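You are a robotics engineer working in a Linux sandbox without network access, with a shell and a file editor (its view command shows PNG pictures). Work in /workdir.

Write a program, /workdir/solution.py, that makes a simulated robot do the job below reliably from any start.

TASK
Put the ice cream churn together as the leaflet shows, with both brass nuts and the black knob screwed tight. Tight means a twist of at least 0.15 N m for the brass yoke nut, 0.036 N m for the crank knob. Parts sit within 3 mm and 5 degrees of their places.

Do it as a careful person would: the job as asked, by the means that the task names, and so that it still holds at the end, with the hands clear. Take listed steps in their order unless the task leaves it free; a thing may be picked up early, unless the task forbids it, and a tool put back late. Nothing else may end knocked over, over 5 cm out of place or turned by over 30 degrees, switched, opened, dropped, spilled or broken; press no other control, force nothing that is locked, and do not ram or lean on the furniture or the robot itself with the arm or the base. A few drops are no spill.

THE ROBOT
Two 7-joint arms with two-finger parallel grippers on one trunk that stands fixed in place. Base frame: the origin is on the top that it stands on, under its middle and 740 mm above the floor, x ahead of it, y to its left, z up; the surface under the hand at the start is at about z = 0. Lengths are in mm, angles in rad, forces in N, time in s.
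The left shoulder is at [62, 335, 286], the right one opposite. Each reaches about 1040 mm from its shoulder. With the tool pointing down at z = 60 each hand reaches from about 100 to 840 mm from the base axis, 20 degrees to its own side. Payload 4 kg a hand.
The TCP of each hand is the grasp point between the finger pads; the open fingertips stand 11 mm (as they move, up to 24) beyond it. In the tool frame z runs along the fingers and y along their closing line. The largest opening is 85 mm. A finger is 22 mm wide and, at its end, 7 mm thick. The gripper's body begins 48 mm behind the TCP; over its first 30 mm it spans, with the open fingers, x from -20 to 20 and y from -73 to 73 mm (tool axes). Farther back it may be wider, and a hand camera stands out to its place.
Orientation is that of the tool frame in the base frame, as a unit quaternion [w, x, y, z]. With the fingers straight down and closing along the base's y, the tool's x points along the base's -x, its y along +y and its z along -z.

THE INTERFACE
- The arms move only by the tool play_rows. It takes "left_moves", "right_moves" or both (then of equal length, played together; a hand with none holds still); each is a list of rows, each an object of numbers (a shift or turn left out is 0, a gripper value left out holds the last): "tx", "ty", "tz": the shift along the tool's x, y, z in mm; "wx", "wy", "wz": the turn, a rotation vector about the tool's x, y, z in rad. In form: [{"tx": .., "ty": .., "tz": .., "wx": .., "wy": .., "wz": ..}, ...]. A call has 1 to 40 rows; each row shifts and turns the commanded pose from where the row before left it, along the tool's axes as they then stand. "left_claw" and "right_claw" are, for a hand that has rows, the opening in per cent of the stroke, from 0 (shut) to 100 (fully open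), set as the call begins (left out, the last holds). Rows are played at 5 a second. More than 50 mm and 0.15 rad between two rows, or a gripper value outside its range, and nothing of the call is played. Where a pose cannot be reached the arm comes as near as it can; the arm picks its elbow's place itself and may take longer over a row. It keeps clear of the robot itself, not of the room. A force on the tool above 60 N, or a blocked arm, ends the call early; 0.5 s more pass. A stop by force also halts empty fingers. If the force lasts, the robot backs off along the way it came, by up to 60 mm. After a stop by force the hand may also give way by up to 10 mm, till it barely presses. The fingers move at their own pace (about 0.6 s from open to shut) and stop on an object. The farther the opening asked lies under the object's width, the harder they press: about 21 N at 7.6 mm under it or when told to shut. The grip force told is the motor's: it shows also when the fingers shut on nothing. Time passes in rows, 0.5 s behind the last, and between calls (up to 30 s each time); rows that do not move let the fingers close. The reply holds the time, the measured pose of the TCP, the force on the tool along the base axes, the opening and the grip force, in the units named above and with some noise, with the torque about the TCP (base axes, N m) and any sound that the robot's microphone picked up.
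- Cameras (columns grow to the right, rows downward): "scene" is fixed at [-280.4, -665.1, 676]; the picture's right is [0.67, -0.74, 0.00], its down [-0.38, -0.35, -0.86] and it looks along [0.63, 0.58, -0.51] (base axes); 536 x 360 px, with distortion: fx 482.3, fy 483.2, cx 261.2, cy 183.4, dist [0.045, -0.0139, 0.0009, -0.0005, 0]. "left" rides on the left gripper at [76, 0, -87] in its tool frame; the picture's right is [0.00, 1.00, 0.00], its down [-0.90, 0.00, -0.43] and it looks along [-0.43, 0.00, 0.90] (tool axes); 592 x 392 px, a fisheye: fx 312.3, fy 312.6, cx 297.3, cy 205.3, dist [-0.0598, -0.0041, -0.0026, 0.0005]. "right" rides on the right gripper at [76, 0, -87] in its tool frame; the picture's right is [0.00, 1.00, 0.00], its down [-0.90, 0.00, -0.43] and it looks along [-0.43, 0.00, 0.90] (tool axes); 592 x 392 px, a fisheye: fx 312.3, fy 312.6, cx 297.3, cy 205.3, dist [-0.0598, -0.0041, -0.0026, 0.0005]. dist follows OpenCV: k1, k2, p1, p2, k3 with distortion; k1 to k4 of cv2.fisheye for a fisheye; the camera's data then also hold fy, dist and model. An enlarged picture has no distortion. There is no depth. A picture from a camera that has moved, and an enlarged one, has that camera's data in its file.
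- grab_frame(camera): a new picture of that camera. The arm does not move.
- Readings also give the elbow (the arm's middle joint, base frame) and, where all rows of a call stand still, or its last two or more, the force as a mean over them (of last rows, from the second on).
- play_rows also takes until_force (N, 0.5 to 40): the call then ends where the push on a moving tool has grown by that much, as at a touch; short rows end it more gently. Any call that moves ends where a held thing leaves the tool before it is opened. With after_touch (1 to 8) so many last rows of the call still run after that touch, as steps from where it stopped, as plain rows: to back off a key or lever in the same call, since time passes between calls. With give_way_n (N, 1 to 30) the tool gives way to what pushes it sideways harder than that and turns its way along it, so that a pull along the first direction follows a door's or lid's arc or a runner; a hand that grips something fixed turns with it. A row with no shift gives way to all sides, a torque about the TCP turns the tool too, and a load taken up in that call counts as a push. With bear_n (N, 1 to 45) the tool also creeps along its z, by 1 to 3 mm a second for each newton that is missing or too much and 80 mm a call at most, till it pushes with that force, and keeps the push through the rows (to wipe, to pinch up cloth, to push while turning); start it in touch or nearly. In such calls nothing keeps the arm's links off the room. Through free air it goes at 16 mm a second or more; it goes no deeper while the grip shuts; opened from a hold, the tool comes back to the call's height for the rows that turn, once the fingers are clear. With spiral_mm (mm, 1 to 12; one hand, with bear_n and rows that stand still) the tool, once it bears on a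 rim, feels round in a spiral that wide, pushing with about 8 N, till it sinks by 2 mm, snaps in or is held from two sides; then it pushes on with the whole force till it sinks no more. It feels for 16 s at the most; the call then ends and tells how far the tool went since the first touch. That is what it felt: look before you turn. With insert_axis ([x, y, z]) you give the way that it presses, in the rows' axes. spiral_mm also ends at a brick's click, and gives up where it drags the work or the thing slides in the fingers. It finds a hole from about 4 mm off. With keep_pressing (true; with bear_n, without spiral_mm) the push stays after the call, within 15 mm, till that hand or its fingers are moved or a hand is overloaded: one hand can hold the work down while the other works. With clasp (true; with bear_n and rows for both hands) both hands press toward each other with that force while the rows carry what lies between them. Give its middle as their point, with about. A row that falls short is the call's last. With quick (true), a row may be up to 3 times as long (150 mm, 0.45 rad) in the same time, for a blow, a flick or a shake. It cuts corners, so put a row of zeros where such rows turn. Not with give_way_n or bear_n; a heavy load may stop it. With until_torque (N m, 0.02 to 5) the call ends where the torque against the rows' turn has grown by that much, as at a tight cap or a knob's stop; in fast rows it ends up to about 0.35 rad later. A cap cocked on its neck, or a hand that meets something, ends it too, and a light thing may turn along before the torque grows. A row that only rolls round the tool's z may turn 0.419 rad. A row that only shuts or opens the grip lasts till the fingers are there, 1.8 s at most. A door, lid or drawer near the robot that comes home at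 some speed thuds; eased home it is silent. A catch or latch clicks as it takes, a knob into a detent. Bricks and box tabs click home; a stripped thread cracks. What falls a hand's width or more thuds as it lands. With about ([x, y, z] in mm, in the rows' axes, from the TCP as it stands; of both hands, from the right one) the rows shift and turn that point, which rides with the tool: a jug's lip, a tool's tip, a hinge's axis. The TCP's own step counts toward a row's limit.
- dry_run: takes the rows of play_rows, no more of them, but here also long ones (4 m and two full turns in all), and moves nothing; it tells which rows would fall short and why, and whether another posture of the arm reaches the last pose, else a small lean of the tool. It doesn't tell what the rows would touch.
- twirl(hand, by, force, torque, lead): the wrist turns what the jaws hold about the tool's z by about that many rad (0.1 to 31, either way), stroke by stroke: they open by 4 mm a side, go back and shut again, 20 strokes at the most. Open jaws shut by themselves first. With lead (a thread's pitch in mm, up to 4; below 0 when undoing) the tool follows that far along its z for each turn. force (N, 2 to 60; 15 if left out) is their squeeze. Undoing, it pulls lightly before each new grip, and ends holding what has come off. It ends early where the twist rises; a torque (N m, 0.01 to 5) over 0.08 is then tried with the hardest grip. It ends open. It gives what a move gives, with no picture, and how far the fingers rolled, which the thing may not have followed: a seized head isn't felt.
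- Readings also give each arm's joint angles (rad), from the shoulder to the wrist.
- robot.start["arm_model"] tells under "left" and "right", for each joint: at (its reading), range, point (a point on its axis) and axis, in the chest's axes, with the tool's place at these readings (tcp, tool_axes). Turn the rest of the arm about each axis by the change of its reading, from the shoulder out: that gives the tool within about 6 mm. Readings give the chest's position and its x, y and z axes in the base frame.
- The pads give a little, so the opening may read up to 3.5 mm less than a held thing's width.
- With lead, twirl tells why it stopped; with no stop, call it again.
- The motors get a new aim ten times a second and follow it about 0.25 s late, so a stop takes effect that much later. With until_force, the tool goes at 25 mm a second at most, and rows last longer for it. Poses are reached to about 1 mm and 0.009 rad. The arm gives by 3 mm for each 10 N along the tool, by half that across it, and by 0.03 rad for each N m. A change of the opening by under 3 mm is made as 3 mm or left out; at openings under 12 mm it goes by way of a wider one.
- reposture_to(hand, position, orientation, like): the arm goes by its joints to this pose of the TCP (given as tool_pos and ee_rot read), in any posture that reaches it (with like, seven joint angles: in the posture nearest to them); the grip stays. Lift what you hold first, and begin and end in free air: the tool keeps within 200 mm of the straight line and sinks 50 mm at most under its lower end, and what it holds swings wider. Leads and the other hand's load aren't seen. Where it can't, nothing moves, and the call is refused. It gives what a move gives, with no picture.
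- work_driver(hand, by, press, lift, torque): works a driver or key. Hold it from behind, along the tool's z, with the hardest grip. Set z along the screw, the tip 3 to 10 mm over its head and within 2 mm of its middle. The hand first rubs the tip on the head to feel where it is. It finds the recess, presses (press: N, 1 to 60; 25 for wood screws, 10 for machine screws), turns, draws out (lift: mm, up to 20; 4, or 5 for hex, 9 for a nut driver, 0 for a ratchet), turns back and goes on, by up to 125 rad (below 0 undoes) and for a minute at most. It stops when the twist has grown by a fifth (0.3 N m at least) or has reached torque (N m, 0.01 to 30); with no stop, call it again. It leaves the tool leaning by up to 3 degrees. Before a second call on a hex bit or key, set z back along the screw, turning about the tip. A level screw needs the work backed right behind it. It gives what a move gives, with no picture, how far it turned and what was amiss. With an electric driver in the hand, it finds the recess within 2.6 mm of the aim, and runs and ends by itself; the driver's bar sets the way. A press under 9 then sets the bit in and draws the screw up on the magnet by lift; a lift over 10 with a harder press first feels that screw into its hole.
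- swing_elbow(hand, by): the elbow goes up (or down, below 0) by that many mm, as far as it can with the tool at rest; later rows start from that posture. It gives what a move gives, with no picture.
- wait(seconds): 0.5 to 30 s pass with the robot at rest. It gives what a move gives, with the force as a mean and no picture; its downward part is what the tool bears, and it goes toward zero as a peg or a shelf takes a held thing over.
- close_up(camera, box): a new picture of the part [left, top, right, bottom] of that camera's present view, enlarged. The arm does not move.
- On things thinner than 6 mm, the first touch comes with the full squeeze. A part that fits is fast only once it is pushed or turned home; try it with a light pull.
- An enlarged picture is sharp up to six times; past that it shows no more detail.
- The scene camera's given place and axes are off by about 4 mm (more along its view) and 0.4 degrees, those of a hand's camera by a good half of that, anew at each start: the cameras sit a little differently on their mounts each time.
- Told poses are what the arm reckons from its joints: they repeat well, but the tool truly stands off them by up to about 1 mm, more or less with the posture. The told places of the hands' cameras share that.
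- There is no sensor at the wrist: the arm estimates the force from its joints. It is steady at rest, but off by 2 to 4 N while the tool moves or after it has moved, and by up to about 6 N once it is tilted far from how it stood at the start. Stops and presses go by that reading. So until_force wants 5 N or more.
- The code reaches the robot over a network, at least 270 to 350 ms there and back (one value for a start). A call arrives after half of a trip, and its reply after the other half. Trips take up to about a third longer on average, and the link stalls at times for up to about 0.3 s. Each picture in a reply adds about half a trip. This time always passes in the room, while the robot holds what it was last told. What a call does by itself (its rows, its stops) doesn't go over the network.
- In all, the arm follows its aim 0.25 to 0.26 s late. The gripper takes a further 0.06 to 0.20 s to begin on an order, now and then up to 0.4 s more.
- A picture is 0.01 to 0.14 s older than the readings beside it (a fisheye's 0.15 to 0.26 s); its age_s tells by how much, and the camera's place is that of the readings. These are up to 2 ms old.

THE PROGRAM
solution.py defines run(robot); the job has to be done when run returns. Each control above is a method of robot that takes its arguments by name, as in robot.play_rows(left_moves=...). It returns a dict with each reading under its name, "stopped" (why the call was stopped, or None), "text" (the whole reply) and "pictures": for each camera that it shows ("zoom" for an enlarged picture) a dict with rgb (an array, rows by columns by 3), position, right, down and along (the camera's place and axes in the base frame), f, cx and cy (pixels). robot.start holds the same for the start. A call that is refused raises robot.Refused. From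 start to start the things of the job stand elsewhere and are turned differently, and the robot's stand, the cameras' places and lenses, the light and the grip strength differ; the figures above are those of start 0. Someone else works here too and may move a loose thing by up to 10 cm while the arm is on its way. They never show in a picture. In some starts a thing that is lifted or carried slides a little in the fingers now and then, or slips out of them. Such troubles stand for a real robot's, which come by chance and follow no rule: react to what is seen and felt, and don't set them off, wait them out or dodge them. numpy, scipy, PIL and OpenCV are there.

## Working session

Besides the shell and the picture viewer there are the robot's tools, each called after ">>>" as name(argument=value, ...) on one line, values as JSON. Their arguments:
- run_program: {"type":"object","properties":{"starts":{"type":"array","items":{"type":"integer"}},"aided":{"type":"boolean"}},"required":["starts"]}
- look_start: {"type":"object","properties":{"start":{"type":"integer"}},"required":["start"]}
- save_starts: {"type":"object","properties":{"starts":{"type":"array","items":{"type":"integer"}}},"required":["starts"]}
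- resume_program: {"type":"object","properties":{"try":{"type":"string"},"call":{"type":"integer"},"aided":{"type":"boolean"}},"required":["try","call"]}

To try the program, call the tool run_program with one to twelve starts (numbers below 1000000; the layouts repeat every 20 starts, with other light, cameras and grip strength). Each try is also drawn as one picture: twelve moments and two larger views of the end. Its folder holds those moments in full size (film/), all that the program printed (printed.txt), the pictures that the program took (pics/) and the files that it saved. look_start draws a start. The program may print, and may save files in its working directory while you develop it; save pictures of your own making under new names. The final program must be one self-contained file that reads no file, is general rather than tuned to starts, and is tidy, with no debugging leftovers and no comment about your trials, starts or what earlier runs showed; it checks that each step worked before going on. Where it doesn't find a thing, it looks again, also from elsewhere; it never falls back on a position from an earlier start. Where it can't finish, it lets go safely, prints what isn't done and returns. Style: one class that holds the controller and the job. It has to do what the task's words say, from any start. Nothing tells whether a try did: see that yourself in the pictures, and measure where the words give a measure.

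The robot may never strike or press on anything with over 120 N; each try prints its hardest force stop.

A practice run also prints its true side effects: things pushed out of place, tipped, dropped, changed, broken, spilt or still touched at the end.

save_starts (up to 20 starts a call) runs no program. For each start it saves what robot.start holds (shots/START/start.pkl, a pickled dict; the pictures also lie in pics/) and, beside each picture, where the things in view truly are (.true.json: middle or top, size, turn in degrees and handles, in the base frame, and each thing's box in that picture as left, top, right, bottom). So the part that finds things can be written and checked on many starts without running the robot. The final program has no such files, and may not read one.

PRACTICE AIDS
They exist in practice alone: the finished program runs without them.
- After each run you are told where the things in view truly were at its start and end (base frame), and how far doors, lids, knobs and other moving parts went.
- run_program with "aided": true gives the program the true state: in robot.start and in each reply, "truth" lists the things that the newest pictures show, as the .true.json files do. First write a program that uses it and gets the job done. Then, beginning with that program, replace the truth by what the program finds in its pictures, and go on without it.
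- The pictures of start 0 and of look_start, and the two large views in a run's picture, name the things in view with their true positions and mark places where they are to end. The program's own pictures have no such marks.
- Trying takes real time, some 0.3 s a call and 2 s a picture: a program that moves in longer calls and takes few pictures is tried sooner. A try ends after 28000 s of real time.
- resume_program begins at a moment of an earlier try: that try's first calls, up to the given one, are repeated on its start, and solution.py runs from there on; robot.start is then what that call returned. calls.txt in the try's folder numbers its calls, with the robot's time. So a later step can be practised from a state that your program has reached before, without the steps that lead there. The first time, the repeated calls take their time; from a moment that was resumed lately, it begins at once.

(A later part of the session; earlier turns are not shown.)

```bash
cd /workdir; cat src/d_arm.py src/e_plan.py dev/inst.py
```

```text
# ---------------------------------------------------------------- the arms

def arm_layout(model, chest):
    """Shoulder, link lengths, joint senses and limits, from the arm's model stretched upright."""
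    points = np.array([*model["point"], model["tcp"]], float)
    axes = np.array(model["axis"], float)
    for joint, angle in enumerate(model["at"]):
        back = turn(-angle * axes[joint], points[joint])
        points[joint + 1:] = apply(back, points[joint + 1:])
        axes[joint + 1:] = axes[joint + 1:] @ back[:3, :3].T
    limits = np.array(model["range"])[:, 1]
    limits[:6:2] = np.minimum(limits[:6:2], 2.4)    # more roll than this leads into dead ends
    return Record(shoulder=np.r_[points[0, :2], points[1, 2]] + chest, links=np.diff(points[1::2, 2]),
                  senses=np.sign(axes[:, 1] + axes[:, 2]), limits=limits)


def euler_angles(matrices):
    """Both sets of z-y-z angles of rotation matrices."""
    first = np.arctan2(matrices[..., 1, 2], matrices[..., 0, 2])
    second = np.arccos(np.clip(matrices[..., 2, 2], -1, 1))
    third = np.arctan2(matrices[..., 2, 1], -matrices[..., 2, 0])
    return wrap(np.stack([np.stack([first, second, third], -1),
                          np.stack([first + np.pi, -second, third + np.pi], -1)], -2))


def postures(arm, poses):
    """Joint angles (pose, posture, joint) that reach the poses with the elbow up, and the room that
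    each posture leaves to the limits, in rad."""
    poses = np.asarray(poses)[:, None]
    upper, fore, hand = arm.links
    line = poses[..., :3, 3] - hand * poses[..., :3, 2] - arm.shoulder
    span, line = norm(line)[..., None], unit(line)
    near = np.minimum((upper ** 2 - fore ** 2 + span ** 2) / (2 * span), upper - 0.01)
    up = unit(Z - line * line[..., 2:])
    out = np.cross(up, line) * np.sign(arm.shoulder[1])
    swing = np.arange(-30, 61, 15)[:, None] * DEG
    elbow = near * line + np.sqrt(upper ** 2 - near ** 2) * (np.cos(swing) * up + np.sin(swing) * out)
    first, second = unit(elbow), unit(span * line - elbow)
    hinge = unit(np.cross(first, second))
    shoulder, forearm = (np.stack([np.cross(hinge, link), hinge, link], -1) for link in (first, second))
    bend = np.arccos(np.clip((first * second).sum(-1), -1, 1))[..., None]
    inner = euler_angles(shoulder)
    outer = euler_angles(forearm.swapaxes(-1, -2) @ poses[..., :3, :3] * (-1, -1, 1))
    joints = np.concatenate([np.concatenate([inner[..., i, :], bend, outer[..., j, :]], -1)
                             for i, j in product((0, 1), (0, 1))], 1) * arm.senses
    room = (arm.limits - np.abs(joints)).min(-1)
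    return joints, np.minimum(room, (upper + fore - 8 - span[..., 0]) / 120)


def between(start, goal, step=45, angle=0.14, long_way=False):
    """Poses from start (left out) to goal along a straight line, swinging and rolling evenly."""
    swing = swing_between(start[:3, 2], goal[:3, 2])
    roll = heading(inverse(turn(swing) @ start) @ goal)
    roll -= long_way * np.copysign(2 * np.pi, roll)
    line = goal[:3, 3] - start[:3, 3]
    count = int(max(1, np.ceil(norm(line) / step), np.ceil(np.hypot(norm(swing), roll) / angle)))
    return [shift(line * part) @ turn(swing * part, start[:3, 3]) @ start @ turn(Z * roll * part)
            for part in np.arange(1, count + 1) / count]


def rows_through(poses):
    """The rows that lead from the first pose through the others."""
    steps = (inverse(a) @ b for a, b in zip(poses, poses[1:]))
    return [dict(zip(("tx", "ty", "tz", "wx", "wy", "wz"), map(float, (*step[:3, 3], *rotvec(step)))))
            for step in steps]


def box_gaps(boxes, tool, columns):
    """For each box of a hand, the gap to the nearest of the points (3 x n); below 0 if one is inside."""
    back = inverse(tool).astype(np.float32)
    x, y, z = back[:3, :3] @ columns + back[:3, 3:]
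    near = (np.abs(x - 20) < 115) & (np.abs(y) < 115) & (np.abs(z + 170) < 235)
    low = np.where(boxes[:, 0] == 0, (0, -99, 0), boxes[:, 0])
    gaps = [np.maximum(low[:, k, None] - values, values - boxes[:, 1, k, None])
            for k, values in enumerate((x[near], np.abs(y[near]), z[near]))]
    return np.maximum(np.maximum(gaps[0], gaps[1]), gaps[2]).min(1, initial=100)


# ---------------------------------------------------------------- room for the hand, and grips

BOX_SLACK = np.array([1.5, 1.5, 2.5, 3, 6, 8, 8, 8, 8, 12])
SPARE, RUN_UP, CEILING, WIDE_OPEN = 16.0, 35.0, 222.0, 85.0


@cache
def hand_corners(opening):
    """The corners of the hand's boxes, box by box."""
    corners = np.array([list(product(*box.T)) for box in hand_boxes(opening)])
    return np.concatenate([corners, corners * (1, -1, 1)], 1)


def hand_shape(boxes, grain=500):
    return shape([block(box[:, 0], side * box[:, 1], box[:, 2], creases=False)
                  for box in boxes for side in (-1, 1)], 500, grain)


def ground(boards, points, margin=2.0):
    """The height of the table, or of a board, under the points."""
    on_board = np.zeros(points.shape[:-1], bool)
    for pose in boards:
        on_board |= (np.abs(apply(inverse(pose), points)[..., :2]) < np.array([110, 100]) + margin).all(-1)
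    return on_board * BOARD_TOP


def clearance(scene, tool, opening, load=None):
    """The room in mm that a hand and its load (points in the tool frame) have to spare."""
    corners = apply(tool, hand_corners(opening))
    if ((corners[..., 2] - ground(scene.boards, corners)).min(1) < BOX_SLACK).any():
        return -10.0
    room = (box_gaps(hand_boxes(opening), tool, scene.columns) - BOX_SLACK).min()
    if load is not None and room > -1:
        room = min(room, scene.tree.query(apply(tool, load), distance_upper_bound=40)[0].min() - 3)
    return min(room, 30.0)


def lowest(tool, opening, load=None):
    low = apply(tool, hand_corners(opening))[..., 2].min()
    return low if load is None else min(low, apply(tool, load)[:, 2].min())


def raised(tool, level, opening, load, way=Z):
    return shift(way * max(0, level - lowest(tool, opening, load))) @ tool


def ways_out(scene, tool, opening, load):
    """The room above a pose, and paths from it to travelling height: the freest straight one and,
    for a leaning tool, one that straightens it."""
    ways = [Z] + [Z + 0.35 * compass(angle) for angle in np.arange(8) * np.pi / 4]
    if tool[2, 2] < -0.6:
        ways.insert(1, tool[:3, 2] / tool[2, 2])
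    heights = np.arange(12, max(13, CEILING + 10 - lowest(tool, opening, load)), 22)
    room, way = -np.inf, Z
    for other in ways:
        if room <= 2:
            gap = min(clearance(scene, shift(other * height) @ tool, opening, load) for height in heights)
            if gap > room + 1.5:
                room, way = gap, other
    paths = [[tool, raised(tool, CEILING, opening, load, way)]]
    for height in heights[1:] if tool[2, 2] > -0.98 else ():
        bend = shift(way * height) @ tool
        top = raised(turn(swing_between(tool[:3, 2], -Z), bend[:3, 3]) @ bend, CEILING, opening, load, way)
        if all(clearance(scene, pose, opening, load) > 3 for pose in between(bend, top, 20)):
            return room, [*paths, [tool, bend, top]]
    return room, paths


def way_across(scene, start, goal, opening, load, long_way):
    """The lowest free path between the tops of two ways out; None if there is none."""
    for level in CEILING + np.arange(0, 200, 25):
        up, down = (raised(pose, level, opening, load) for pose in (start, goal))
        path = [up, *between(up, down, long_way=long_way)]
        if all(lowest(pose, opening, load) > CEILING - 5 and clearance(scene, pose, opening, load) > 3
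               for pose in path[1:]):
            return path
    return None


def crowding(room):
    """What it costs to have only this much room."""
    return max(0.0, 1 - room / 8) ** 2 * 2 if room >= 0 else np.inf


def strain(arm, tools):
    """What it costs an arm to reach each of the poses."""
    room = postures(arm, tools)[1].max(1)
    return np.where(room > 0.05, 5 * np.maximum(0, 0.35 - room), np.inf)


def cheapest_first(options, further_cost):
    """Yields (cost, option) from such pairs by rising cost, with a further cost reckoned only as needed."""
    heap = [(cost, False, k, option) for k, (cost, option) in enumerate(options) if np.isfinite(cost)]
    heapq.heapify(heap)
    while heap:
        cost, complete, k, option = heapq.heappop(heap)
        if complete:
            yield cost, option
        elif np.isfinite(cost := cost + further_cost(option)):
            heapq.heappush(heap, (cost, True, k, option))


def pad_places(site, pitch):
    """The ways to lay the pads on a grip at this pitch, best first: (cost, tool pose about the grip's axis)."""
    stretch = np.linspace(site.low, site.high, 40)
    length = site.high - site.low
    places = {}
    for height, bite in product(np.linspace(site.high, site.low, int(length / 10) + 3), (4, 6, 8, 10, 14, 20, 28)):
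        aside, depth = np.sin(pitch) * (stretch - height), np.cos(pitch) * (stretch - height) + bite
        on_pad = (np.abs(aside) < 10) & (depth > 1) & (depth < 34)
        covered = on_pad.mean() * length
        if covered > 3.5 and (abs(pitch) > 0.6 or height - bite * np.cos(pitch) > 1.5):
            cost = 2 * max(0, 1 - covered / min(length, 18)) + abs(aside[on_pad].mean()) / 12
            tool = pointing_down((0, 0, height), 0, pitch) @ shift(0, 0, bite - fingertip(site.width))
            places[tuple(np.round(tool[:3, 3] / 1.5))] = (cost + max(0, 1 - depth[on_pad].mean() / 10) + bite / 200, tool)
    return sorted(places.values(), key=lambda place: place[0])


def fits_fingers(body, site, tool):
    """Whether the fingers can come round a part and shut on it, the tool's pose being in its frame."""
    trials = ((site.width + 4, 0), (site.width + SPARE / 2, 0), (site.width + SPARE / 2, RUN_UP / 2))
    return all(box_gaps(hand_boxes(opening), tool @ shift(0, 0, -back), body.cloud.T).min() > 0.7
               for opening, back in trials)


def approaches(item):
    """The sides from which to take hold of a part where it lies, from above or aslant."""
    up = item.pose[2, :3]
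    level = np.arctan2(up[0], -up[1])
    for site, pitch in product(item.grips, np.arange(-165, 166, 15) * DEG):
        places = pad_places(site, pitch)
        ways = level + np.arange(0, 360, 15) * DEG if site.ways is None else np.array(site.ways) * DEG
        for way in ways if places else ():
            spin = upright((site.x, 0, 0), way - np.pi / 2)
            tool = item.pose @ spin @ places[0][1]
            if tool[2, 2] < -0.4 and abs(tool[2, 1]) < 0.6:
                yield Record(site=site, pitch=pitch, spin=spin, places=places, tool=tool, grasp=None,
                             cost=0.6 * (1 + tool[2, 2]) + 3 * abs(tool[2, 1]))


def best_grasp(scene, item, approach):
    """The firmest grasp from this side that the part and its surroundings leave room for."""
    site, best = approach.site, Record(cost=np.inf)
    for (cost, place), spare in product(approach.places, (SPARE, SPARE / 2)):
        cost, tool, room = cost + (spare < SPARE), item.pose @ approach.spin @ place, np.inf
        for opening, back in ((site.width, 0), (site.width + spare, 0), (site.width + spare, RUN_UP)):
            if cost + crowding(room) < best.cost:
                room = min(room, clearance(scene, tool @ shift(0, 0, -back), opening))
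        if cost + crowding(room) < best.cost and fits_fingers(item.body, site, approach.spin @ place):
            best = Record(cost=cost + crowding(room), site=site, place=place, tool=approach.spin @ place,
                          opening=site.width + spare)
    return best


def set_down_poses(body, held):
    """How a part held at this pose in the tool frame can be stood on the table: (cost, its pose),
    upright or else on its side."""
    closing = unit(held[1, :3] * (1, 1, 0))
    for cost, angle in ((0, 0), (5, np.pi / 2), (5, -np.pi / 2)):
        pose = resting(body, turn(closing * angle))
        rise = -(pose @ inverse(held))[2, 2]
        if rise > -0.05 and (cost == 0 or rise > 0.4):
            yield cost + 2 * (1 - rise) ** 2, pose




# ======== dev instrumentation
import pickle, glob, time, traceback, os
np.set_printoptions(precision=1, suppress=True, linewidth=200)
TN=dict(pail='ice cream pail',leaflet='churn leaflet',basket='ironing basket',yoke='churn yoke',can='cream can',dasher='ice cream dasher',cover='can cover',crank='ice cream crank',knob='crank knob')
TN.update({n:'brass yoke nut' for n in NUTS})
_LOG=open('log.txt','w'); _B=[None]; _T0=time.time(); _STOP=[None]
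def log(*a):
    b=_B[0]; print(f"[{b.n} {b.state['clock']:.0f}s r{time.time()-_T0:.0f}]"+' '*b.depth,*a,file=_LOG,flush=True)
def ps(p):
    return 'None' if p is None else f"({p[0,3]:.1f},{p[1,3]:.1f},{p[2,3]:.1f} l{lean(p)/DEG:.1f} h{heading(p)/DEG:.0f})"
def _overlay(view,body,pose,bl):
    im=np.clip(view.image[:,:,::-1],0,255).astype(np.uint8).copy()
    idx=visible_edges(body,pose,view,bl)
    if len(idx):
        f=match_edges(body,pose,view,idx,0.3); ok=f.clear*np.exp(-.5*(f.gap/np.maximum(.3,f.pixel))**2)
        for (u,v),o in zip(project(view,f.points),ok):
            cv2.circle(im,(int(u*8),int(v*8)),9,(0,255,0) if o>.4 else (255,0,255),-1,cv2.LINE_AA,3)
    s=440/max(im.shape[:2]); im=cv2.resize(im[::-1,::-1],None,fx=s,fy=s,interpolation=cv2.INTER_AREA)
    return cv2.copyMakeBorder(im,0,440-im.shape[0],0,440-im.shape[1],0)
def snap(tag,body,pose,views,bl=()):
    cv2.imwrite(f'o{_B[0].n:04d}_{tag.replace(" ","")}.jpg',np.hstack([_overlay(v,body,pose,bl) for v in views[:4]]),[1,80])
_agreement=agreement; _AG=[]
def agreement(body,pose,views,blockers=(),slack=0.3):
    r=_agreement(body,pose,views,blockers,slack); _AG.append((r[0],r[1],body,pose,views,blockers)); del _AG[:-80]; return r
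_contrast=contrast
def contrast(v,p,b):
    r=_contrast(v,p,b); log('contrast %.3f'%r)
    if unit(v.pose[:3,3]-p.mean(0))[2]<.9: cv2.imwrite(f'o{_B[0].n:04d}_mouth.jpg',np.clip(v.image[::-1,::-1,::-1],0,255).astype(np.uint8))
    return r
_wl=with_lugs
def with_lugs(p,v):
    r=_wl(p,v)
    if r is not p: log('LUGS turned',ps(p),'->',ps(r),_B[0].err('pail',r))
    return r
_search=search
def search(volume,views,item,others,*a,**k):
    p,s=_search(volume,views,item,others,*a,**k); b=_B[0]; n=[n for n,t in b.things.items() if t is item][0]
    log('search',n,ps(p),'%.2f'%s,b.err(n,p)); return p,s
class Stop(Exception): pass
class Dev(ChurnBuilder):
    KEEP=('cameras','stud_sides','mounted','load','holder','parked','surveys','n','step','truth','start0')
    def __init__(self,robot):
        _B[0]=self; self.n=0; self.depth=0; self.step=0; self.truth={}; self.skip=0; self.k=0; self.state=robot.start
        if robot.start['clock']<0.3:
            self.start0=robot.start; ChurnBuilder.__init__(self,robot); self.eat(robot.start)
        else:
            key='%.2f_%.1f'%(robot.start['clock'],sum(robot.start['left_tool_pos'])+sum(robot.start['right_tool_pos']))
            fs=sorted(glob.glob('/workdir/runs/*/ck_*_%s.pkl'%key))
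            if not fs:
                fs=sorted(glob.glob('/workdir/runs/*/ck_*_%.2f_*.pkl'%robot.start['clock']))
            d=pickle.load(open(fs[-1],'rb'))
            ChurnBuilder.__init__(self,Record(start=d['start0'])); self.robot=robot; self.state=robot.start
            for n,t in d.pop('things').items(): self.things[n].__dict__.update(t)
            self.__dict__.update(d); self.skip=self.step; log('resumed',fs[-1])
    def ck(self,tag):
        d={k:v for k,v in self.__dict__.items() if k in self.KEEP+EXTRA_KEEP}
        d['things']={n:{k:v for k,v in t.__dict__.items() if k not in('body','rests','grips','period','dark','colour')} for n,t in self.things.items()}
        d['cameras']={h:Record(**{**c.__dict__,'lens':Record(**{**c.lens.__dict__,'image':np.zeros(c.lens.image.shape,np.uint8)})}) for h,c in self.cameras.items()}
        d['start0']={**self.start0,'pictures':{h:{**p,'rgb':p['rgb']*0} for h,p in self.start0['pictures'].items()}}
        if self.n==getattr(self,'ckn',-1) or self.last not in ('play_rows','wait','twirl','close_up'): return
        self.ckn=self.n
        key='%.2f_%.1f'%(self.state['clock'],sum(self.state['left_tool_pos'])+sum(self.state['right_tool_pos']))
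        pickle.dump(d,open(f'ck_{self.n:04d}{tag.replace(" ","")}_{key}.pkl','wb'))
    last=None
    def eat(self,r):
        t=r.get('truth')
        if t:
            t=t['things'] if isinstance(t,dict) else t
            for x in t:
                if x['name']=='brass yoke nut':
                    self.truth.setdefault('nuts',[]); self.truth['nuts']=[y for y in self.truth['nuts'] if norm(np.subtract(y['centre'],x['centre']))>15][-3:]+[x]
                else:
                    o=self.truth.get(x['name'])
                    if o and 'centre' in x and 'centre' in o and norm(np.subtract(o['centre'],x['centre']))>4 and not(self.load and TN[self.load.name]==x['name']): log('TRUTH moved',x['name'],o['centre'],'->',x['centre'],'tilt',x.get('tilt'))
                    self.truth[x['name']]=x
    def err(self,n,p):
        if p is None or not self.truth: return ''
        c=apply(p,self.things[n].body.centre)
        ts=self.truth.get('nuts',[]) if n in NUTS else [self.truth[TN[n]]] if TN.get(n) in self.truth else []
        if not ts: return ''
        t=min(ts,key=lambda t:norm(c-t['centre'])); return f"err{c-t['centre']} ttilt{t.get('tilt')} tyaw{t.get('yaw')}"
    def call(self,name,**a):
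        try: r=ChurnBuilder.call(self,name,**a)
        except self.robot.Refused as e:
            self.n+=1; self.last=None; log('REFUSED',name,str(e)[:300]); raise
        self.n+=1; self.last=name; self.eat(r)
        if 'out of reach' in r.get('text','') and name!='dry_run': log('REACH',[l for l in r['text'].split('\n') if 'out of reach' in l])
        if r.get('stopped'): log('stopped',name,r['stopped'][:160],{k:v for k,v in a.items() if 'moves' not in k})
        if name=='dry_run' and 'would fall short' in r['text']: log('dry',r['text'][:260].replace('\n',' '))
        elif name=='twirl' or 'spiral_mm' in a: log(name,' | '.join(l for l in r['text'].split('\n') if not l.startswith(('left_','right_','chest','clock','truth','head pan','stops so')))[:400])
        elif 'sound' in r.get('text','') or 'heard' in r.get('text',''): log('SOUND',[l for l in r['text'].split('\n') if 'sound' in l or 'heard' in l])
        return r
    def persist(self,step,*a,**k):
        self.k+=1
        if self.k<self.skip: return True
        self.step=self.k; self.ck('step'); 
        if STOP_AT and self.k>=STOP_AT: raise Stop
        log('STEP',self.k,step.__name__,a); return ChurnBuilder.persist(self,step,*a,**k)
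def _wrap(name,before=None,after=None,ck=False):
    f=getattr(ChurnBuilder,name)
    def g(self,*a,**k):
        if ck: self.ck(name)
        if before: log(name,*before(self,*a,**k))
        self.depth+=1; del _AG[:]
        try: r=f(self,*a,**k)
        except RuntimeError as e:
            if not hasattr(e,'seen'):
                e.seen=1; log('!!',name,e)
                if _AG: x=max(_AG,key=lambda x:x[0]); log('   best agreement %.2f'%x[0]); snap('fail'+name,*x[2:])
            raise
        finally: self.depth-=1
        if after: log(name,'->',*after(self,r,*a,**k))
        return r
    g.__name__=name; setattr(Dev,name,g)
def _measured(s,r,n,views):
    snap('m'+n,s.things[n].body,r[0],views,s.others(n)); return n,ps(r[0]),'%.2f'%r[1],s.err(n,r[0])
def _inhand(s,r):
    x=max(_AG,key=lambda x:x[0]); l=s.load; p=s.tool(l.hand)@l.held; snap('h'+l.name,x[2],p,x[4],x[5])
    v=x[4][0]; pickle.dump(dict(view=Record(**{**v.__dict__,'image':v.image.astype(np.float16),'blockers':[]}),tool=s.tool(l.hand),opening=s.opening(l.hand),name=l.name,site=l.site,first=_AG[0][3],best=p,truth=s.truth,poses={n:t.pose for n,t in s.things.items()}),open(f'h{s.n:04d}.pkl','wb'))
    return 'change %.1f score %.2f first %.2f'%(r,x[0],_AG[0][0]),ps(p),s.err(l.name,p),'w',s.opening(l.hand)
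def _seat(s,r,n):
    best={}
    for x in _AG:
        if id(x[2]) not in best or x[0]>best[id(x[2])][0]: best[id(x[2])]=x
    for k,x in enumerate(best.values()): snap(f's{n}{k}',*x[2:])
    return ps(r[0]),r[1],[('%.2f'%x[0],ps(x[3])) for x in best.values()]
def _plan(s,r,*a):
    if r is None: return ('NO PLAN',)
    if not hasattr(r,'side') and not hasattr(r,'turn') and not r.then: return (r.hand[0],)
    return r.hand,ps(r.goal),*((f'pitch {r.side.pitch/DEG:.0f} direct {r.direct} open {r.opening:.0f} w {r.grasp.site.width}',) if hasattr(r,'side') else ())
_nm=lambda s,*a,**k:[x for x in a if isinstance(x,(str,int,float))]
for _n in ('set_up','survey','set_down','spin_down','tighten_nut','tighten_knob','set_crank','clear_hands'): _wrap(_n,_nm)
for _n in ('locate','insert'): _wrap(_n,_nm,ck=True)
_wrap('pick',_nm,lambda s,r,n:(r,'w',s.opening(s.load.hand),'ag %.2f'%_AG[-1][0] if _AG else ''))
_wrap('measure',None,_measured); _wrap('look_in_hand',None,_inhand); _wrap('sight_seat',None,_seat)
_wrap('in_place',None,lambda s,r,n:(n,r,ps(inverse(s.things['pail'].pose)@s.things[n].pose)))
_wrap('take_stock',None,lambda s,r,*a:('gone',r))
_wrap('reposture',lambda s,h,g,l:(h,np.round(s.state[h+'_joint angles'],1),'like',l),lambda s,r,h,*a:(r,np.round(s.state[h+'_joint angles'],1)))
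_st=ChurnBuilder.still_there
def _still(self,n,views):
    del _AG[:]; r=_st(self,n,views)
    if _AG and (not r or _AG[-1][0]<.42): log('still_there',n,r,'%.2f %.0fmm'%_AG[-1][:2]); snap('t'+n,*_AG[-1][2:])
    return r
Dev.still_there=_still
_rf=ChurnBuilder.reach_first
def _reach(self,*a):
    r=_rf(self,*a); t=_plan(self,r)
    if len(t)>1 or r is None: log('reach',*t,r and np.round(self.state[r.hand+'_joint angles'],1))
    elif abs(self.state[r.hand+'_joint angles'][0])>2 or abs(self.state[r.hand+'_joint angles'][2])>2: log('wound',r.hand,np.round(self.state[r.hand+'_joint angles'],1))
    return r
Dev.reach_first=_reach
_lg=ChurnBuilder.let_go
def _letgo(self,hand,opening):
    if self.carries(hand): log('let_go',self.load.name,ps(self.tool(hand)@self.load.held),'F',self.state[hand+'_wrist_force'])
    _lg(self,hand,opening)
Dev.let_go=_letgo
_print=print
def print(*a,**k):
    if 'file' in k: _print(*a,**k)
    else:
        log('PRINT',*a)
        if not a[0].startswith('Done'): _print(*a)
EXTRA_KEEP=(); STOP_AT=0
def run(robot):
    b=Dev(robot)
    try: b.build()
    except Stop: pass
    except Exception: log(traceback.format_exc()); _print(traceback.format_exc()[-600:])
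    _print('calls',b.n,'clock',b.state['clock'],'real %.0f'%(time.time()-_T0))
```

>>> run_program(starts=[1,11,17,12,9,10], aided=true)

```text
start 1: the program ran to its end; ended at 2086 s after 996 calls; force stops 0; side effects: none; picture: runs/030_start1/film.png
truly, at the start (base frame, mm): ice cream pail middle [212.0, 7.0, 72.0], turned -161.0 degrees; cream can middle [310.0, 269.0, 63.0], turned 20.0 degrees; ice cream dasher middle [432.0, 188.0, 77.0], turned -84.0 degrees; can cover middle [169.0, 299.0, 21.0], turned -108.0 degrees; churn yoke middle [306.0, -290.0, 23.0], turned -178.0 degrees; ice cream crank middle [382.0, -194.0, 21.0], turned 88.0 degrees; brass yoke nut middle [242.0, 162.0, 18.0], turned 6.0 degrees; brass yoke nut middle [184.0, -134.0, 18.0], turned -19.0 degrees; crank knob middle [222.0, -224.0, 24.0], turned 79.0 degrees; churn leaflet middle [516.0, 10.0, 133.0], turned -90.0 degrees; right churn board middle [254.0, -222.0, 5.0], turned -91.0 degrees; left churn board middle [255.0, 245.0, 5.0], turned -90.0 degrees
truly, at the end (base frame, mm): ice cream pail middle [212.0, 5.0, 72.0], turned -162.0 degrees; cream can middle [213.0, 5.0, 68.0], turned 19.0 degrees; ice cream dasher middle [213.0, 5.0, 102.0], turned 101.0 degrees; can cover middle [213.0, 4.0, 128.0], turned -101.0 degrees; churn yoke middle [213.0, 4.0, 142.0], turned -162.0 degrees; ice cream crank middle [221.0, -21.0, 180.0], turned -73.0 degrees; brass yoke nut middle [296.0, 32.0, 138.0], turned 12.0 degrees; brass yoke nut middle [128.0, -21.0, 138.0], turned -124.0 degrees; crank knob middle [213.0, 5.0, 186.0], turned 25.0 degrees; small yellow t-shirt middle [383.0, 480.0, 38.0], its own corners (two of the hem, then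 the upper outer ends) [[383.0, 468.0, 27.0], [397.0, 486.0, 5.0], [324.0, 502.0, 5.0], [465.0, 520.0, 7.0]], the middle of its top edge [390.0, 541.0, 5.0], 18% lying open; ironing basket middle [380.0, 487.0, 23.0], turned 0.0 degrees
The churn is put together.
calls 996 clock 2085.7 real 1368

start 11: the program ran to its end; ended at 2505 s after 1268 calls; force stops 0; side effects: none; picture: runs/030_start11/film.png
truly, at the start (base frame, mm): ice cream pail middle [330.0, 49.0, 72.0], turned -178.0 degrees; cream can middle [537.0, 354.0, 28.0], turned -82.0 degrees; ice cream dasher middle [458.0, 230.0, 92.0], turned 62.0 degrees; can cover middle [265.0, 243.0, 21.0], turned -171.0 degrees; churn yoke middle [426.0, -237.0, 23.0], turned -19.0 degrees; ice cream crank middle [473.0, -117.0, 29.0], turned -52.0 degrees; brass yoke nut middle [345.0, 258.0, 18.0], turned 39.0 degrees; brass yoke nut middle [281.0, -210.0, 18.0], turned -145.0 degrees; crank knob middle [262.0, -150.0, 24.0], turned 114.0 degrees; right churn board middle [355.0, -175.0, 5.0], turned -90.0 degrees; churn leaflet middle [616.0, 81.0, 133.0], turned -90.0 degrees; left churn board middle [355.0, 295.0, 5.0], turned -90.0 degrees; small yellow t-shirt middle [483.0, 529.0, 38.0], its own corners (two of the hem, then the upper outer ends) [[483.0, 518.0, 27.0], [497.0, 536.0, 5.0], [424.0, 552.0, 5.0], [565.0, 570.0, 7.0]], the middle of its top edge [490.0, 591.0, 5.0], 18% lying open
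truly, at the end (base frame, mm): ice cream pail middle [334.0, 56.0, 72.0], turned 177.0 degrees; cream can middle [335.0, 57.0, 68.0], turned 151.0 degrees; ice cream dasher middle [336.0, 57.0, 102.0], turned -10.0 degrees; can cover middle [335.0, 57.0, 128.0], turned -173.0 degrees; churn yoke middle [336.0, 56.0, 142.0], turned -4.0 degrees; ice cream crank middle [335.0, 30.0, 180.0], turned -93.0 degrees; brass yoke nut middle [422.0, 52.0, 138.0], turned 100.0 degrees; brass yoke nut middle [247.0, 61.0, 138.0], turned 140.0 degrees; crank knob middle [336.0, 57.0, 186.0], turned 178.0 degrees; small yellow t-shirt middle [483.0, 529.0, 38.0], its own corners (two of the hem, then the upper outer ends) [[483.0, 518.0, 27.0], [497.0, 536.0, 5.0], [424.0, 552.0, 5.0], [565.0, 570.0, 7.0]], the middle of its top edge [490.0, 591.0, 5.0], 18% lying open; ironing basket middle [480.0, 537.0, 23.0], turned 0.0 degrees
Setback: the dasher slipped out of the fingers.
Setback: the yoke is no longer where it was.
Setback: the left hand met something on its way.
The churn is put together.
calls 1268 clock 2504.7 real 1619

start 17: the program ran to its end; ended at 2366 s after 1162 calls; force stops 4, the hardest at 60 N; side effects: none; picture: runs/030_start17/film.png
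truly, at the start (base frame, mm): ice cream pail middle [305.0, 135.0, 72.0], turned 173.0 degrees; cream can middle [453.0, 415.0, 63.0], turned -55.0 degrees; ice cream dasher middle [412.0, 312.0, 92.0], turned 84.0 degrees; can cover middle [335.0, 415.0, 21.0], turned -179.0 degrees; churn yoke middle [444.0, -208.0, 23.0], turned -34.0 degrees; ice cream crank middle [470.0, -81.0, 30.0], turned -13.0 degrees; brass yoke nut middle [292.0, 352.0, 18.0], turned 85.0 degrees; brass yoke nut middle [277.0, -100.0, 18.0], turned -45.0 degrees; crank knob middle [383.0, 48.0, 13.0], turned 48.0 degrees; left churn board middle [355.0, 345.0, 5.0], turned -90.0 degrees; small yellow t-shirt middle [483.0, 580.0, 38.0], its own corners (two of the hem, then the upper outer ends) [[483.0, 568.0, 27.0], [497.0, 586.0, 5.0], [424.0, 602.0, 5.0], [565.0, 620.0, 7.0]], the middle of its top edge [490.0, 641.0, 5.0], 18% lying open; right churn board middle [355.0, -125.0, 5.0], turned -90.0 degrees; ironing basket middle [480.0, 587.0, 23.0], turned 0.0 degrees; churn leaflet middle [620.0, 106.0, 133.0], turned -91.0 degrees
truly, at the end (base frame, mm): ice cream pail middle [307.0, 143.0, 72.0], turned 163.0 degrees; cream can middle [307.0, 143.0, 68.0], turned -69.0 degrees; ice cream dasher middle [307.0, 144.0, 102.0], turned 155.0 degrees; can cover middle [307.0, 144.0, 128.0], turned 165.0 degrees; churn yoke middle [307.0, 144.0, 142.0], turned -18.0 degrees; ice cream crank middle [315.0, 170.0, 180.0], turned 72.0 degrees; brass yoke nut middle [223.0, 170.0, 138.0], turned 39.0 degrees; brass yoke nut middle [391.0, 117.0, 138.0], turned -125.0 degrees; crank knob middle [307.0, 144.0, 186.0], turned 86.0 degrees; small yellow t-shirt middle [483.0, 580.0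, 38.0], its own corners (two of the hem, then the upper outer ends) [[483.0, 568.0, 27.0], [497.0, 586.0, 5.0], [424.0, 602.0, 5.0], [565.0, 620.0, 7.0]], the middle of its top edge [490.0, 641.0, 5.0], 18% lying open; ironing basket middle [480.0, 587.0, 23.0], turned 0.0 degrees; left churn board middle [355.0, 345.0, 5.0], turned -90.0 degrees
Setback: the left arm stopped short: out of reach.
Setback: the right hand met something on its way.
The churn is put together.
calls 1162 clock 2365.4 real 1559

start 12: the program ran to its end; ended at 2331 s after 1442 calls; force stops 0; side effects: none; picture: runs/030_start12/film.png
truly, at the start (base frame, mm): ice cream pail middle [193.0, 87.0, 72.0], turned -9.0 degrees; cream can middle [324.0, 314.0, 63.0], turned -136.0 degrees; ice cream dasher middle [358.0, 103.0, 19.0], turned 0.0 degrees; can cover middle [219.0, 346.0, 21.0], turned -87.0 degrees; churn yoke middle [260.0, -255.0, 27.0], turned -2.0 degrees; ice cream crank middle [348.0, -163.0, 30.0], turned 150.0 degrees; brass yoke nut middle [201.0, 254.0, 18.0], turned -177.0 degrees; brass yoke nut middle [205.0, -95.0, 18.0], turned 167.0 degrees; crank knob middle [232.0, -195.0, 24.0], turned -48.0 degrees; churn leaflet middle [515.0, 60.0, 133.0], turned -90.0 degrees; right churn board middle [261.0, -195.0, 5.0], turned -92.0 degrees; left churn board middle [266.0, 303.0, 5.0], turned -87.0 degrees; small yellow t-shirt middle [383.0, 530.0, 38.0], its own corners (two of the hem, then the upper outer ends) [[383.0, 518.0, 27.0], [397.0, 536.0, 5.0], [324.0, 552.0, 5.0], [465.0, 570.0, 7.0]], the middle of its top edge [390.0, 591.0, 5.0], 18% lying open; ironing basket middle [380.0, 537.0, 23.0], turned 0.0 degrees
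truly, at the end (base frame, mm): ice cream pail middle [192.0, 69.0, 72.0], turned -27.0 degrees; cream can middle [192.0, 69.0, 68.0], turned -167.0 degrees; ice cream dasher middle [191.0, 67.0, 101.0], turned -49.0 degrees; can cover middle [191.0, 68.0, 128.0], turned -115.0 degrees; churn yoke middle [191.0, 68.0, 142.0], turned -27.0 degrees; ice cream crank middle [348.0, -163.0, 30.0], turned 150.0 degrees; brass yoke nut middle [201.0, 254.0, 18.0], turned -177.0 degrees; brass yoke nut middle [270.0, 29.0, 142.0], turned 18.0 degrees; crank knob middle [232.0, -195.0, 24.0], turned -48.0 degrees; small yellow t-shirt middle [383.0, 530.0, 38.0], its own corners (two of the hem, then the upper outer ends) [[383.0, 518.0, 27.0], [397.0, 536.0, 5.0], [324.0, 552.0, 5.0], [465.0, 570.0, 7.0]], the middle of its top edge [390.0, 591.0, 5.0], 18% lying open; ironing basket middle [380.0, 537.0, 23.0], turned 0.0 degrees
Setback: the fingertips missed the first nut.
Setback: the left hand met something on its way.
Setback: the first nut is not to be found.
Setback: the first nut is not to be found.
Setback: the first nut is not to be found.
Not done: screw on the first nut; screw on the second nut; screw on the first nut; mount the crank; screw on the knob; set the crank across the yoke.
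calls 1442 clock 2330.8 real 1375

start 9: the program ran to its end; ended at 2823 s after 1789 calls; force stops 2, the hardest at 60 N; side effects: none; picture: runs/030_start9/film.png
truly, at the start (base frame, mm): ice cream pail middle [279.0, 62.0, 72.0], turned 156.0 degrees; cream can middle [370.0, 380.0, 63.0], turned -92.0 degrees; ice cream dasher middle [153.0, 233.0, 92.0], turned -157.0 degrees; can cover middle [192.0, 328.0, 21.0], turned -150.0 degrees; churn yoke middle [246.0, -287.0, 23.0], turned 173.0 degrees; ice cream crank middle [351.0, -80.0, 30.0], turned -172.0 degrees; brass yoke nut middle [268.0, 263.0, 18.0], turned 95.0 degrees; brass yoke nut middle [262.0, -174.0, 18.0], turned -41.0 degrees; crank knob middle [164.0, -211.0, 24.0], turned -69.0 degrees; churn leaflet middle [515.0, 60.0, 133.0], turned -90.0 degrees; right churn board middle [253.0, -180.0, 5.0], turned -88.0 degrees; left churn board middle [262.0, 291.0, 5.0], turned -93.0 degrees
truly, at the end (base frame, mm): ice cream pail middle [292.0, 73.0, 72.0], turned 137.0 degrees; cream can middle [292.0, 73.0, 68.0], turned -102.0 degrees; ice cream dasher middle [293.0, 73.0, 101.0], turned -177.0 degrees; can cover middle [293.0, 73.0, 128.0], turned -174.0 degrees; churn yoke middle [293.0, 73.0, 142.0], turned 137.0 degrees; ice cream crank middle [351.0, -80.0, 30.0], turned -172.0 degrees; brass yoke nut middle [228.0, 133.0, 140.0], turned -159.0 degrees; brass yoke nut middle [357.0, 13.0, 138.0], turned -21.0 degrees; crank knob middle [164.0, -211.0, 24.0], turned -69.0 degrees; small yellow t-shirt middle [383.0, 530.0, 38.0], its own corners (two of the hem, then the upper outer ends) [[383.0, 518.0, 27.0], [397.0, 536.0, 5.0], [324.0, 552.0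, 5.0], [465.0, 570.0, 7.0]], the middle of its top edge [390.0, 591.0, 5.0], 18% lying open; ironing basket middle [380.0, 537.0, 23.0], turned 0.0 degrees
Setback: the cover slipped out of the fingers.
Setback: the fingertips missed the second nut.
Setback: the second nut is not to be found.
Setback: the second nut is not to be found.
Setback: the second nut is not to be found.
Setback: the second nut is not to be found.
Not done: screw on the second nut; screw on the first nut; mount the crank; screw on the knob; set the crank across the yoke.
calls 1789 clock 2822.7 real 1626

start 10: the program ran to its end; ended at 2208 s after 980 calls; force stops 0; side effects: none; picture: runs/030_start10/film.png
truly, at the start (base frame, mm): ice cream pail middle [234.0, 101.0, 72.0], turned -95.0 degrees; cream can middle [334.0, 424.0, 63.0], turned 0.0 degrees; ice cream dasher middle [385.0, 255.0, 92.0], turned 78.0 degrees; can cover middle [181.0, 405.0, 18.0], turned 81.0 degrees; churn yoke middle [362.0, -205.0, 23.0], turned 1.0 degrees; ice cream crank middle [367.0, -97.0, 30.0], turned -4.0 degrees; brass yoke nut middle [270.0, 249.0, 18.0], turned -103.0 degrees; brass yoke nut middle [281.0, -51.0, 18.0], turned -176.0 degrees; crank knob middle [285.0, -120.0, 24.0], turned 120.0 degrees; churn leaflet middle [561.0, 53.0, 133.0], turned -88.0 degrees; right churn board middle [305.0, -125.0, 5.0], turned -90.0 degrees; left churn board middle [305.0, 345.0, 5.0], turned -90.0 degrees; small yellow t-shirt middle [433.0, 580.0, 38.0], its own corners (two of the hem, then the upper outer ends) [[433.0, 568.0, 27.0], [447.0, 586.0, 5.0], [374.0, 602.0, 5.0], [515.0, 620.0, 7.0]], the middle of its top edge [440.0, 641.0, 5.0], 18% lying open
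truly, at the end (base frame, mm): ice cream pail middle [234.0, 102.0, 72.0], turned -96.0 degrees; cream can middle [233.0, 102.0, 68.0], turned -4.0 degrees; ice cream dasher middle [235.0, 102.0, 102.0], turned 77.0 degrees; can cover middle [234.0, 102.0, 128.0], turned 84.0 degrees; churn yoke middle [234.0, 102.0, 142.0], turned 84.0 degrees; ice cream crank middle [262.0, 99.0, 180.0], turned -6.0 degrees; brass yoke nut middle [243.0, 190.0, 138.0], turned 116.0 degrees; brass yoke nut middle [225.0, 15.0, 138.0], turned 72.0 degrees; crank knob middle [235.0, 102.0, 186.0], turned -98.0 degrees; small yellow t-shirt middle [433.0, 580.0, 38.0], its own corners (two of the hem, then the upper outer ends) [[433.0, 568.0, 27.0], [447.0, 586.0, 5.0], [374.0, 602.0, 5.0], [515.0, 620.0, 7.0]], the middle of its top edge [440.0, 641.0, 5.0], 18% lying open; ironing basket middle [430.0, 587.0, 23.0], turned 0.0 degrees; left churn board middle [305.0, 345.0, 5.0], turned -90.0 degrees
The churn is put together.
calls 980 clock 2208.2 real 1400
```

```bash
cd /workdir; cat dev/lg.sh; grep -n "STEP" runs/030_start12/log.txt; grep -n "STEP" runs/030_start9/log.txt
```

```text
#!/bin/bash
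# compact log view: lg.sh run [from-call [to-call]]
awk -v a=${2:-0} -v b=${3:-99999} '{n=substr($1,2)+0} n>=a && n<=b' /workdir/runs/$1/log.txt | grep -v "PRINT Done\|stopped twirl\|in_place.*False (-\?[0-9][0-9][0-9]\|stopped play_rows.*as much as was asked\|stopped play_rows.*it sank" | sed -e 's/ r[0-9]*\]/]/; s/ hand would fall short: row [0-9, ]*/ /; s/ (1 is at the shoulder)//; s/play_rows .* joints allow[^|]*| /spiral /; s/the commanded pose.*//; s/ ttilt/ t/; s/ tyaw/ y/' | cut -c1-${W:-170}
1:[0 0s r1] STEP 1 set_up ()
25:[112 172s r219] STEP 2 mount ('can',)
47:[181 320s r287] STEP 3 mount ('dasher',)
69:[270 478s r377] STEP 4 mount ('cover',)
113:[361 615s r448] STEP 5 mount ('yoke',)
134:[431 734s r513] STEP 6 tighten ('first nut',)
282:[1439 2317s r1371] STEP 7 clear_hands ()
1:[0 0s r1] STEP 1 set_up ()
26:[113 161s r200] STEP 2 mount ('can',)
48:[182 306s r265] STEP 3 mount ('dasher',)
65:[248 414s r322] STEP 4 mount ('cover',)
108:[424 698s r464] STEP 5 mount ('yoke',)
130:[493 813s r526] STEP 6 tighten ('first nut',)
171:[640 1159s r747] STEP 7 tighten ('second nut',)
322:[1786 2813s r1624] STEP 8 clear_hands ()
```

```bash
cd /workdir; awk '/STEP 6/,0' runs/030_start12/log.txt | cut -c1-260 | head -70
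```

```text
[431 734s r513] STEP 6 tighten ('first nut',)
[431 734s r513] locate first nut
[446 757s r524]  wound right [ 0.1  1.  -2.1  2.   0.8  1.8  2.4]
[449 758s r526]  measure -> first nut (204.8,-95.2,9.0 l0.0 h-2) 0.52 err[-0.2 -0.2 -0.5] ttilt0 tyaw167.0
[449 758s r526] in_place -> first nut False (-39.7,177.5,9.0 l0.0 h-173)
[449 758s r526] pick first nut
[452 769s r530]  reposture right [-1.9  0.4 -1.6  1.5  0.4  1.6 -0.2] like [-0.8  0.  -0.   1.5 -0.   1.5  0.2]
[453 775s r531]  reposture -> True [-0.9  0.1 -0.1  1.5  0.   1.6  0.2]
[457 790s r537]  reach left (204.8,-95.2,69.3 l180.0 h29) pitch 0 direct True open 43 w 27.2 [ 0.8  0.8 -0.7  1.8  0.7  0.8 -2.4]
[462 797s r540] pick -> True w 26.5 ag 0.71
[462 797s r540] insert first nut
[467 807s r548]  reach left (280.2,72.7,189.3 l180.0 h-8) [-0.   0.5 -1.2  2.   0.6  1.  -1.3]
[474 814s r554]  sight_seat -> (280.8,72.7,136.0 l0.0 h171) [280.8  72.7 136. ] [('0.59', '(280.8,72.7,-0.0 l0.0 h-0)')]
[476 816s r557]  look_in_hand -> change 0.9 score 0.73 first 0.72 (280.4,71.4,164.8 l0.3 h-38) err[ 0.4 -0.6  0.3] ttilt1 tyaw130.0 w 26.5
[478 821s r560]  stopped play_rows stopped in row 3 (left hand): the force on the tool changed by as much as was asked; the commanded pose now lies on the row's line, as far along as the tool got {'until_force': 7}
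[479 822s r562]  let_go first nut (280.8,72.4,136.2 l0.1 h-39) F [-1.4, 1.1, 2.7]
[481 825s r563] locate first nut
[500 851s r578]  measure -> first nut (281.1,72.5,136.2 l0.0 h-39) 0.64 err[ 1.1 -0.5 -0.3] ttilt0 tyaw129.0
[500 851s r578] in_place -> first nut True (-88.2,0.1,136.2 l0.0 h150)
[500 851s r578] tighten_nut first nut
[500 851s r578]  spin_down first nut 52
[504 862s r582]   reach left (281.1,72.5,182.6 l180.0 h30) [ 0.1  0.4 -0.9  2.   0.4  0.9 -1.8]
[505 863s r583]   stopped play_rows stopped in row 1 (left hand): the force on the tool changed by as much as was asked; the commanded pose now lies on the row's line, as far along as the tool got {'until_force': 5}
[509 878s r594]   stopped play_rows stopped in row 1 (left hand): the force on the tool changed by as much as was asked; the commanded pose now lies on the row's line, as far along as the tool got {'until_force': 5}
[510 886s r603]   TRUTH moved ice cream pail [193.0, 87.0, 72.0] -> [192.0, 78.0, 72.0] tilt 0
[510 886s r603]   TRUTH moved cream can [193.0, 87.0, 68.0] -> [192.0, 78.0, 68.0] tilt 0
[510 886s r603]   TRUTH moved ice cream dasher [194.0, 88.0, 101.0] -> [193.0, 77.0, 101.0] tilt 0
[510 886s r603]   TRUTH moved can cover [194.0, 87.0, 128.0] -> [192.0, 77.0, 128.0] tilt 0
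[510 886s r603]   TRUTH moved churn yoke [193.0, 87.0, 142.0] -> [192.0, 77.0, 142.0] tilt 0
[513 894s r606]   stopped play_rows stopped in row 1 (left hand): the force on the tool changed by as much as was asked; the commanded pose now lies on the row's line, as far along as the tool got {'until_force': 5}
[517 909s r615]   stopped play_rows stopped in row 1 (left hand): the force on the tool changed by as much as was asked; the commanded pose now lies on the row's line, as far along as the tool got {'until_force': 5}
[521 924s r625]   stopped play_rows stopped in row 1 (left hand): the force on the tool changed by as much as was asked; the commanded pose now lies on the row's line, as far along as the tool got {'until_force': 5}
[525 939s r634]   stopped play_rows stopped in row 1 (left hand): the force on the tool changed by as much as was asked; the commanded pose now lies on the row's line, as far along as the tool got {'until_force': 5}
[529 954s r642]   stopped play_rows stopped in row 1 (left hand): the force on the tool changed by as much as was asked; the commanded pose now lies on the row's line, as far along as the tool got {'until_force': 5}
[533 969s r650]   !! spin_down the fingertips missed the first nut
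[533 969s r650] PRINT Setback: the fingertips missed the first nut.
[533 969s r650] locate first nut
[543 982s r656]  wound left [ 1.8  1.1  2.1  1.9 -0.9  1.8 -2.8]
[552 995s r663]  still_there pail False 0.24 2250mm
[552 995s r663]  survey
[555 1002s r665]   reposture left [ 1.1 -0.4  1.4  1.6  0.4  1.7 -0.3] like [-0.8  0.  -0.   1.5  0.   1.5  0.2]
[556 1007s r667]   reposture -> True [-0.8  0.   0.   1.6  0.   1.5  0.2]
[619 1084s r701]   still_there pail False 0.23 2590mm
[619 1084s r708]   search pail (193.1,77.1,-0.2 l0.1 h160) 0.61 err[ 0.   1.  -0.2] ttilt0 tyaw-20.0
[619 1084s r708]  take_stock -> gone ['pail']
[634 1117s r721]  wound left [-1.5 -0.3 -2.2  1.8 -0.2  1.2  1. ]
[637 1118s r723]  measure -> first nut (275.9,46.0,136.0 l0.0 h-50) 0.62 err[ 0.9 -0.  -0.5] ttilt0 tyaw-176.0
[637 1118s r723] in_place -> first nut True (-88.5,0.5,136.0 l0.0 h149)
[637 1118s r723] tighten_nut first nut
[637 1118s r723]  spin_down first nut 52
[638 1118s r723]   dry left hand would fall short: row 17, 18 (row 17: joint 3, 7 at its end (1 is at the shoulder); short by 1.0 mm and 0.279 rad; another posture of the arm reaches the last pose)
[639 1118s r724]   dry left hand would fall short: row 8, 9, 10, 11, 12, 13, 14, 15, 16, 22, 23 (row 8: joint 3, 7 at its end (1 is at the shoulder); short by 1.0 mm and 0.192 rad; another posture of the arm reaches the last pose)
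[641 1123s r725]   reposture left [-1.5 -0.2 -2.2  1.5 -0.2  1.5  0.9] like [-0.1  0.5 -1.7  1.6  0.5  1.6 -2. ]
[642 1132s r728]   reposture -> True [-0.1  0.5 -1.6  1.5  0.5  1.6 -2. ]
[646 1139s r730]   reach left (275.9,46.0,182.3 l180.0 h30) [ 0.1  0.6 -1.3  2.   0.7  1.1 -2.2]
[647 1141s r731]   stopped play_rows stopped in row 1 (left hand): the force on the tool changed by as much as was asked; the commanded pose now lies on the row's line, as far along as the tool got {'until_force': 5}
[651 1155s r740]   stopped play_rows stopped in row 1 (left hand): the force on the tool changed by as much as was asked; the commanded pose now lies on the row's line, as far along as the tool got {'until_force': 5}
[655 1170s r750]   stopped play_rows stopped in row 1 (left hand): the force on the tool changed by as much as was asked; the commanded pose now lies on the row's line, as far along as the tool got {'until_force': 5}
[656 1178s r755]   TRUTH moved ice cream pail [193.0, 76.0, 72.0] -> [191.0, 69.0, 72.0] tilt 0
[656 1178s r755]   TRUTH moved cream can [192.0, 76.0, 68.0] -> [191.0, 69.0, 68.0] tilt 0
[656 1178s r755]   TRUTH moved ice cream dasher [193.0, 75.0, 101.0] -> [191.0, 68.0, 101.0] tilt 0
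[656 1178s r755]   TRUTH moved can cover [193.0, 76.0, 128.0] -> [191.0, 69.0, 128.0] tilt 0
[656 1178s r755]   TRUTH moved churn yoke [192.0, 75.0, 142.0] -> [191.0, 68.0, 142.0] tilt 0
[659 1186s r758]   stopped play_rows stopped in row 1 (left hand): the force on the tool changed by as much as was asked; the commanded pose now lies on the row's line, as far along as the tool got {'until_force': 5}
[663 1201s r767]   stopped play_rows stopped in row 1 (left hand): the force on the tool changed by as much as was asked; the commanded pose now lies on the row's line, as far along as the tool got {'until_force': 5}
[667 1216s r775]   stopped play_rows stopped in row 1 (left hand): the force on the tool changed by as much as was asked; the commanded pose now lies on the row's line, as far along as the tool got {'until_force': 5}
[671 1231s r784]   stopped play_rows stopped in row 1 (left hand): the force on the tool changed by as much as was asked; the commanded pose now lies on the row's line, as far along as the tool got {'until_force': 5}
[675 1246s r792]   stopped play_rows stopped in row 1 (left hand): the force on the tool changed by as much as was asked; the commanded pose now lies on the row's line, as far along as the tool got {'until_force': 5}
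[679 1260s r800]   stopped play_rows stopped in row 1 (left hand): the force on the tool changed by as much as was asked; the commanded pose now lies on the row's line, as far along as the tool got {'until_force': 5}
[683 1276s r808]   stopped play_rows stopped in row 1 (left hand): the force on the tool changed by as much as was asked; the commanded pose now lies on the row's line, as far along as the tool got {'until_force': 5}
```

```bash
cd /workdir; for r in runs/02[5-8]_* runs/030_*; do echo "== $r"; awk '/ reach /{reach=$0} /STEP/{step=$0} /spin_down|tighten_knob|insert|tighten_nut|set_crank/{ph=$4" "$5" "$6} /TRUTH moved ice cream pail/{print ph, $0}' $r/log.txt | sed 's/TRUTH moved ice cream pail//' | cut -c1-150; done
```

```text
== runs/025_start2
== runs/025_start4
== runs/025_start5
== runs/026_start0
== runs/026_start1
== runs/026_start10
== runs/026_start11
== runs/026_start12
== runs/026_start13
== runs/026_start16
== runs/026_start17
== runs/026_start18
== runs/026_start3
== runs/026_start6
== runs/026_start7
== runs/027_start0
== runs/027_start1
== runs/027_start13
== runs/027_start17
== runs/027_start3
== runs/027_start6
== runs/028_start1
== runs/028_start11
== runs/028_start17
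== runs/028_start3
== runs/028_start6
== runs/028_start8
== runs/030_start1
== runs/030_start10
== runs/030_start11
spin_down first nut [692 1212s r784]    [330.0, 53.0, 72.0] -> [335.0, 56.0, 72.0] tilt 0
== runs/030_start12
spin_down first nut [510 886s r603]    [193.0, 87.0, 72.0] -> [192.0, 78.0, 72.0] tilt 0
spin_down first nut [656 1178s r755]    [193.0, 76.0, 72.0] -> [191.0, 69.0, 72.0] tilt 0
== runs/030_start17
spin_down second nut [663 1262s r854]    [305.0, 138.0, 72.0] -> [309.0, 142.0, 72.0] tilt 0
== runs/030_start9
spin_down second nut [743 1398s r885]    [279.0, 63.0, 72.0] -> [292.0, 73.0, 72.0] tilt 0
```

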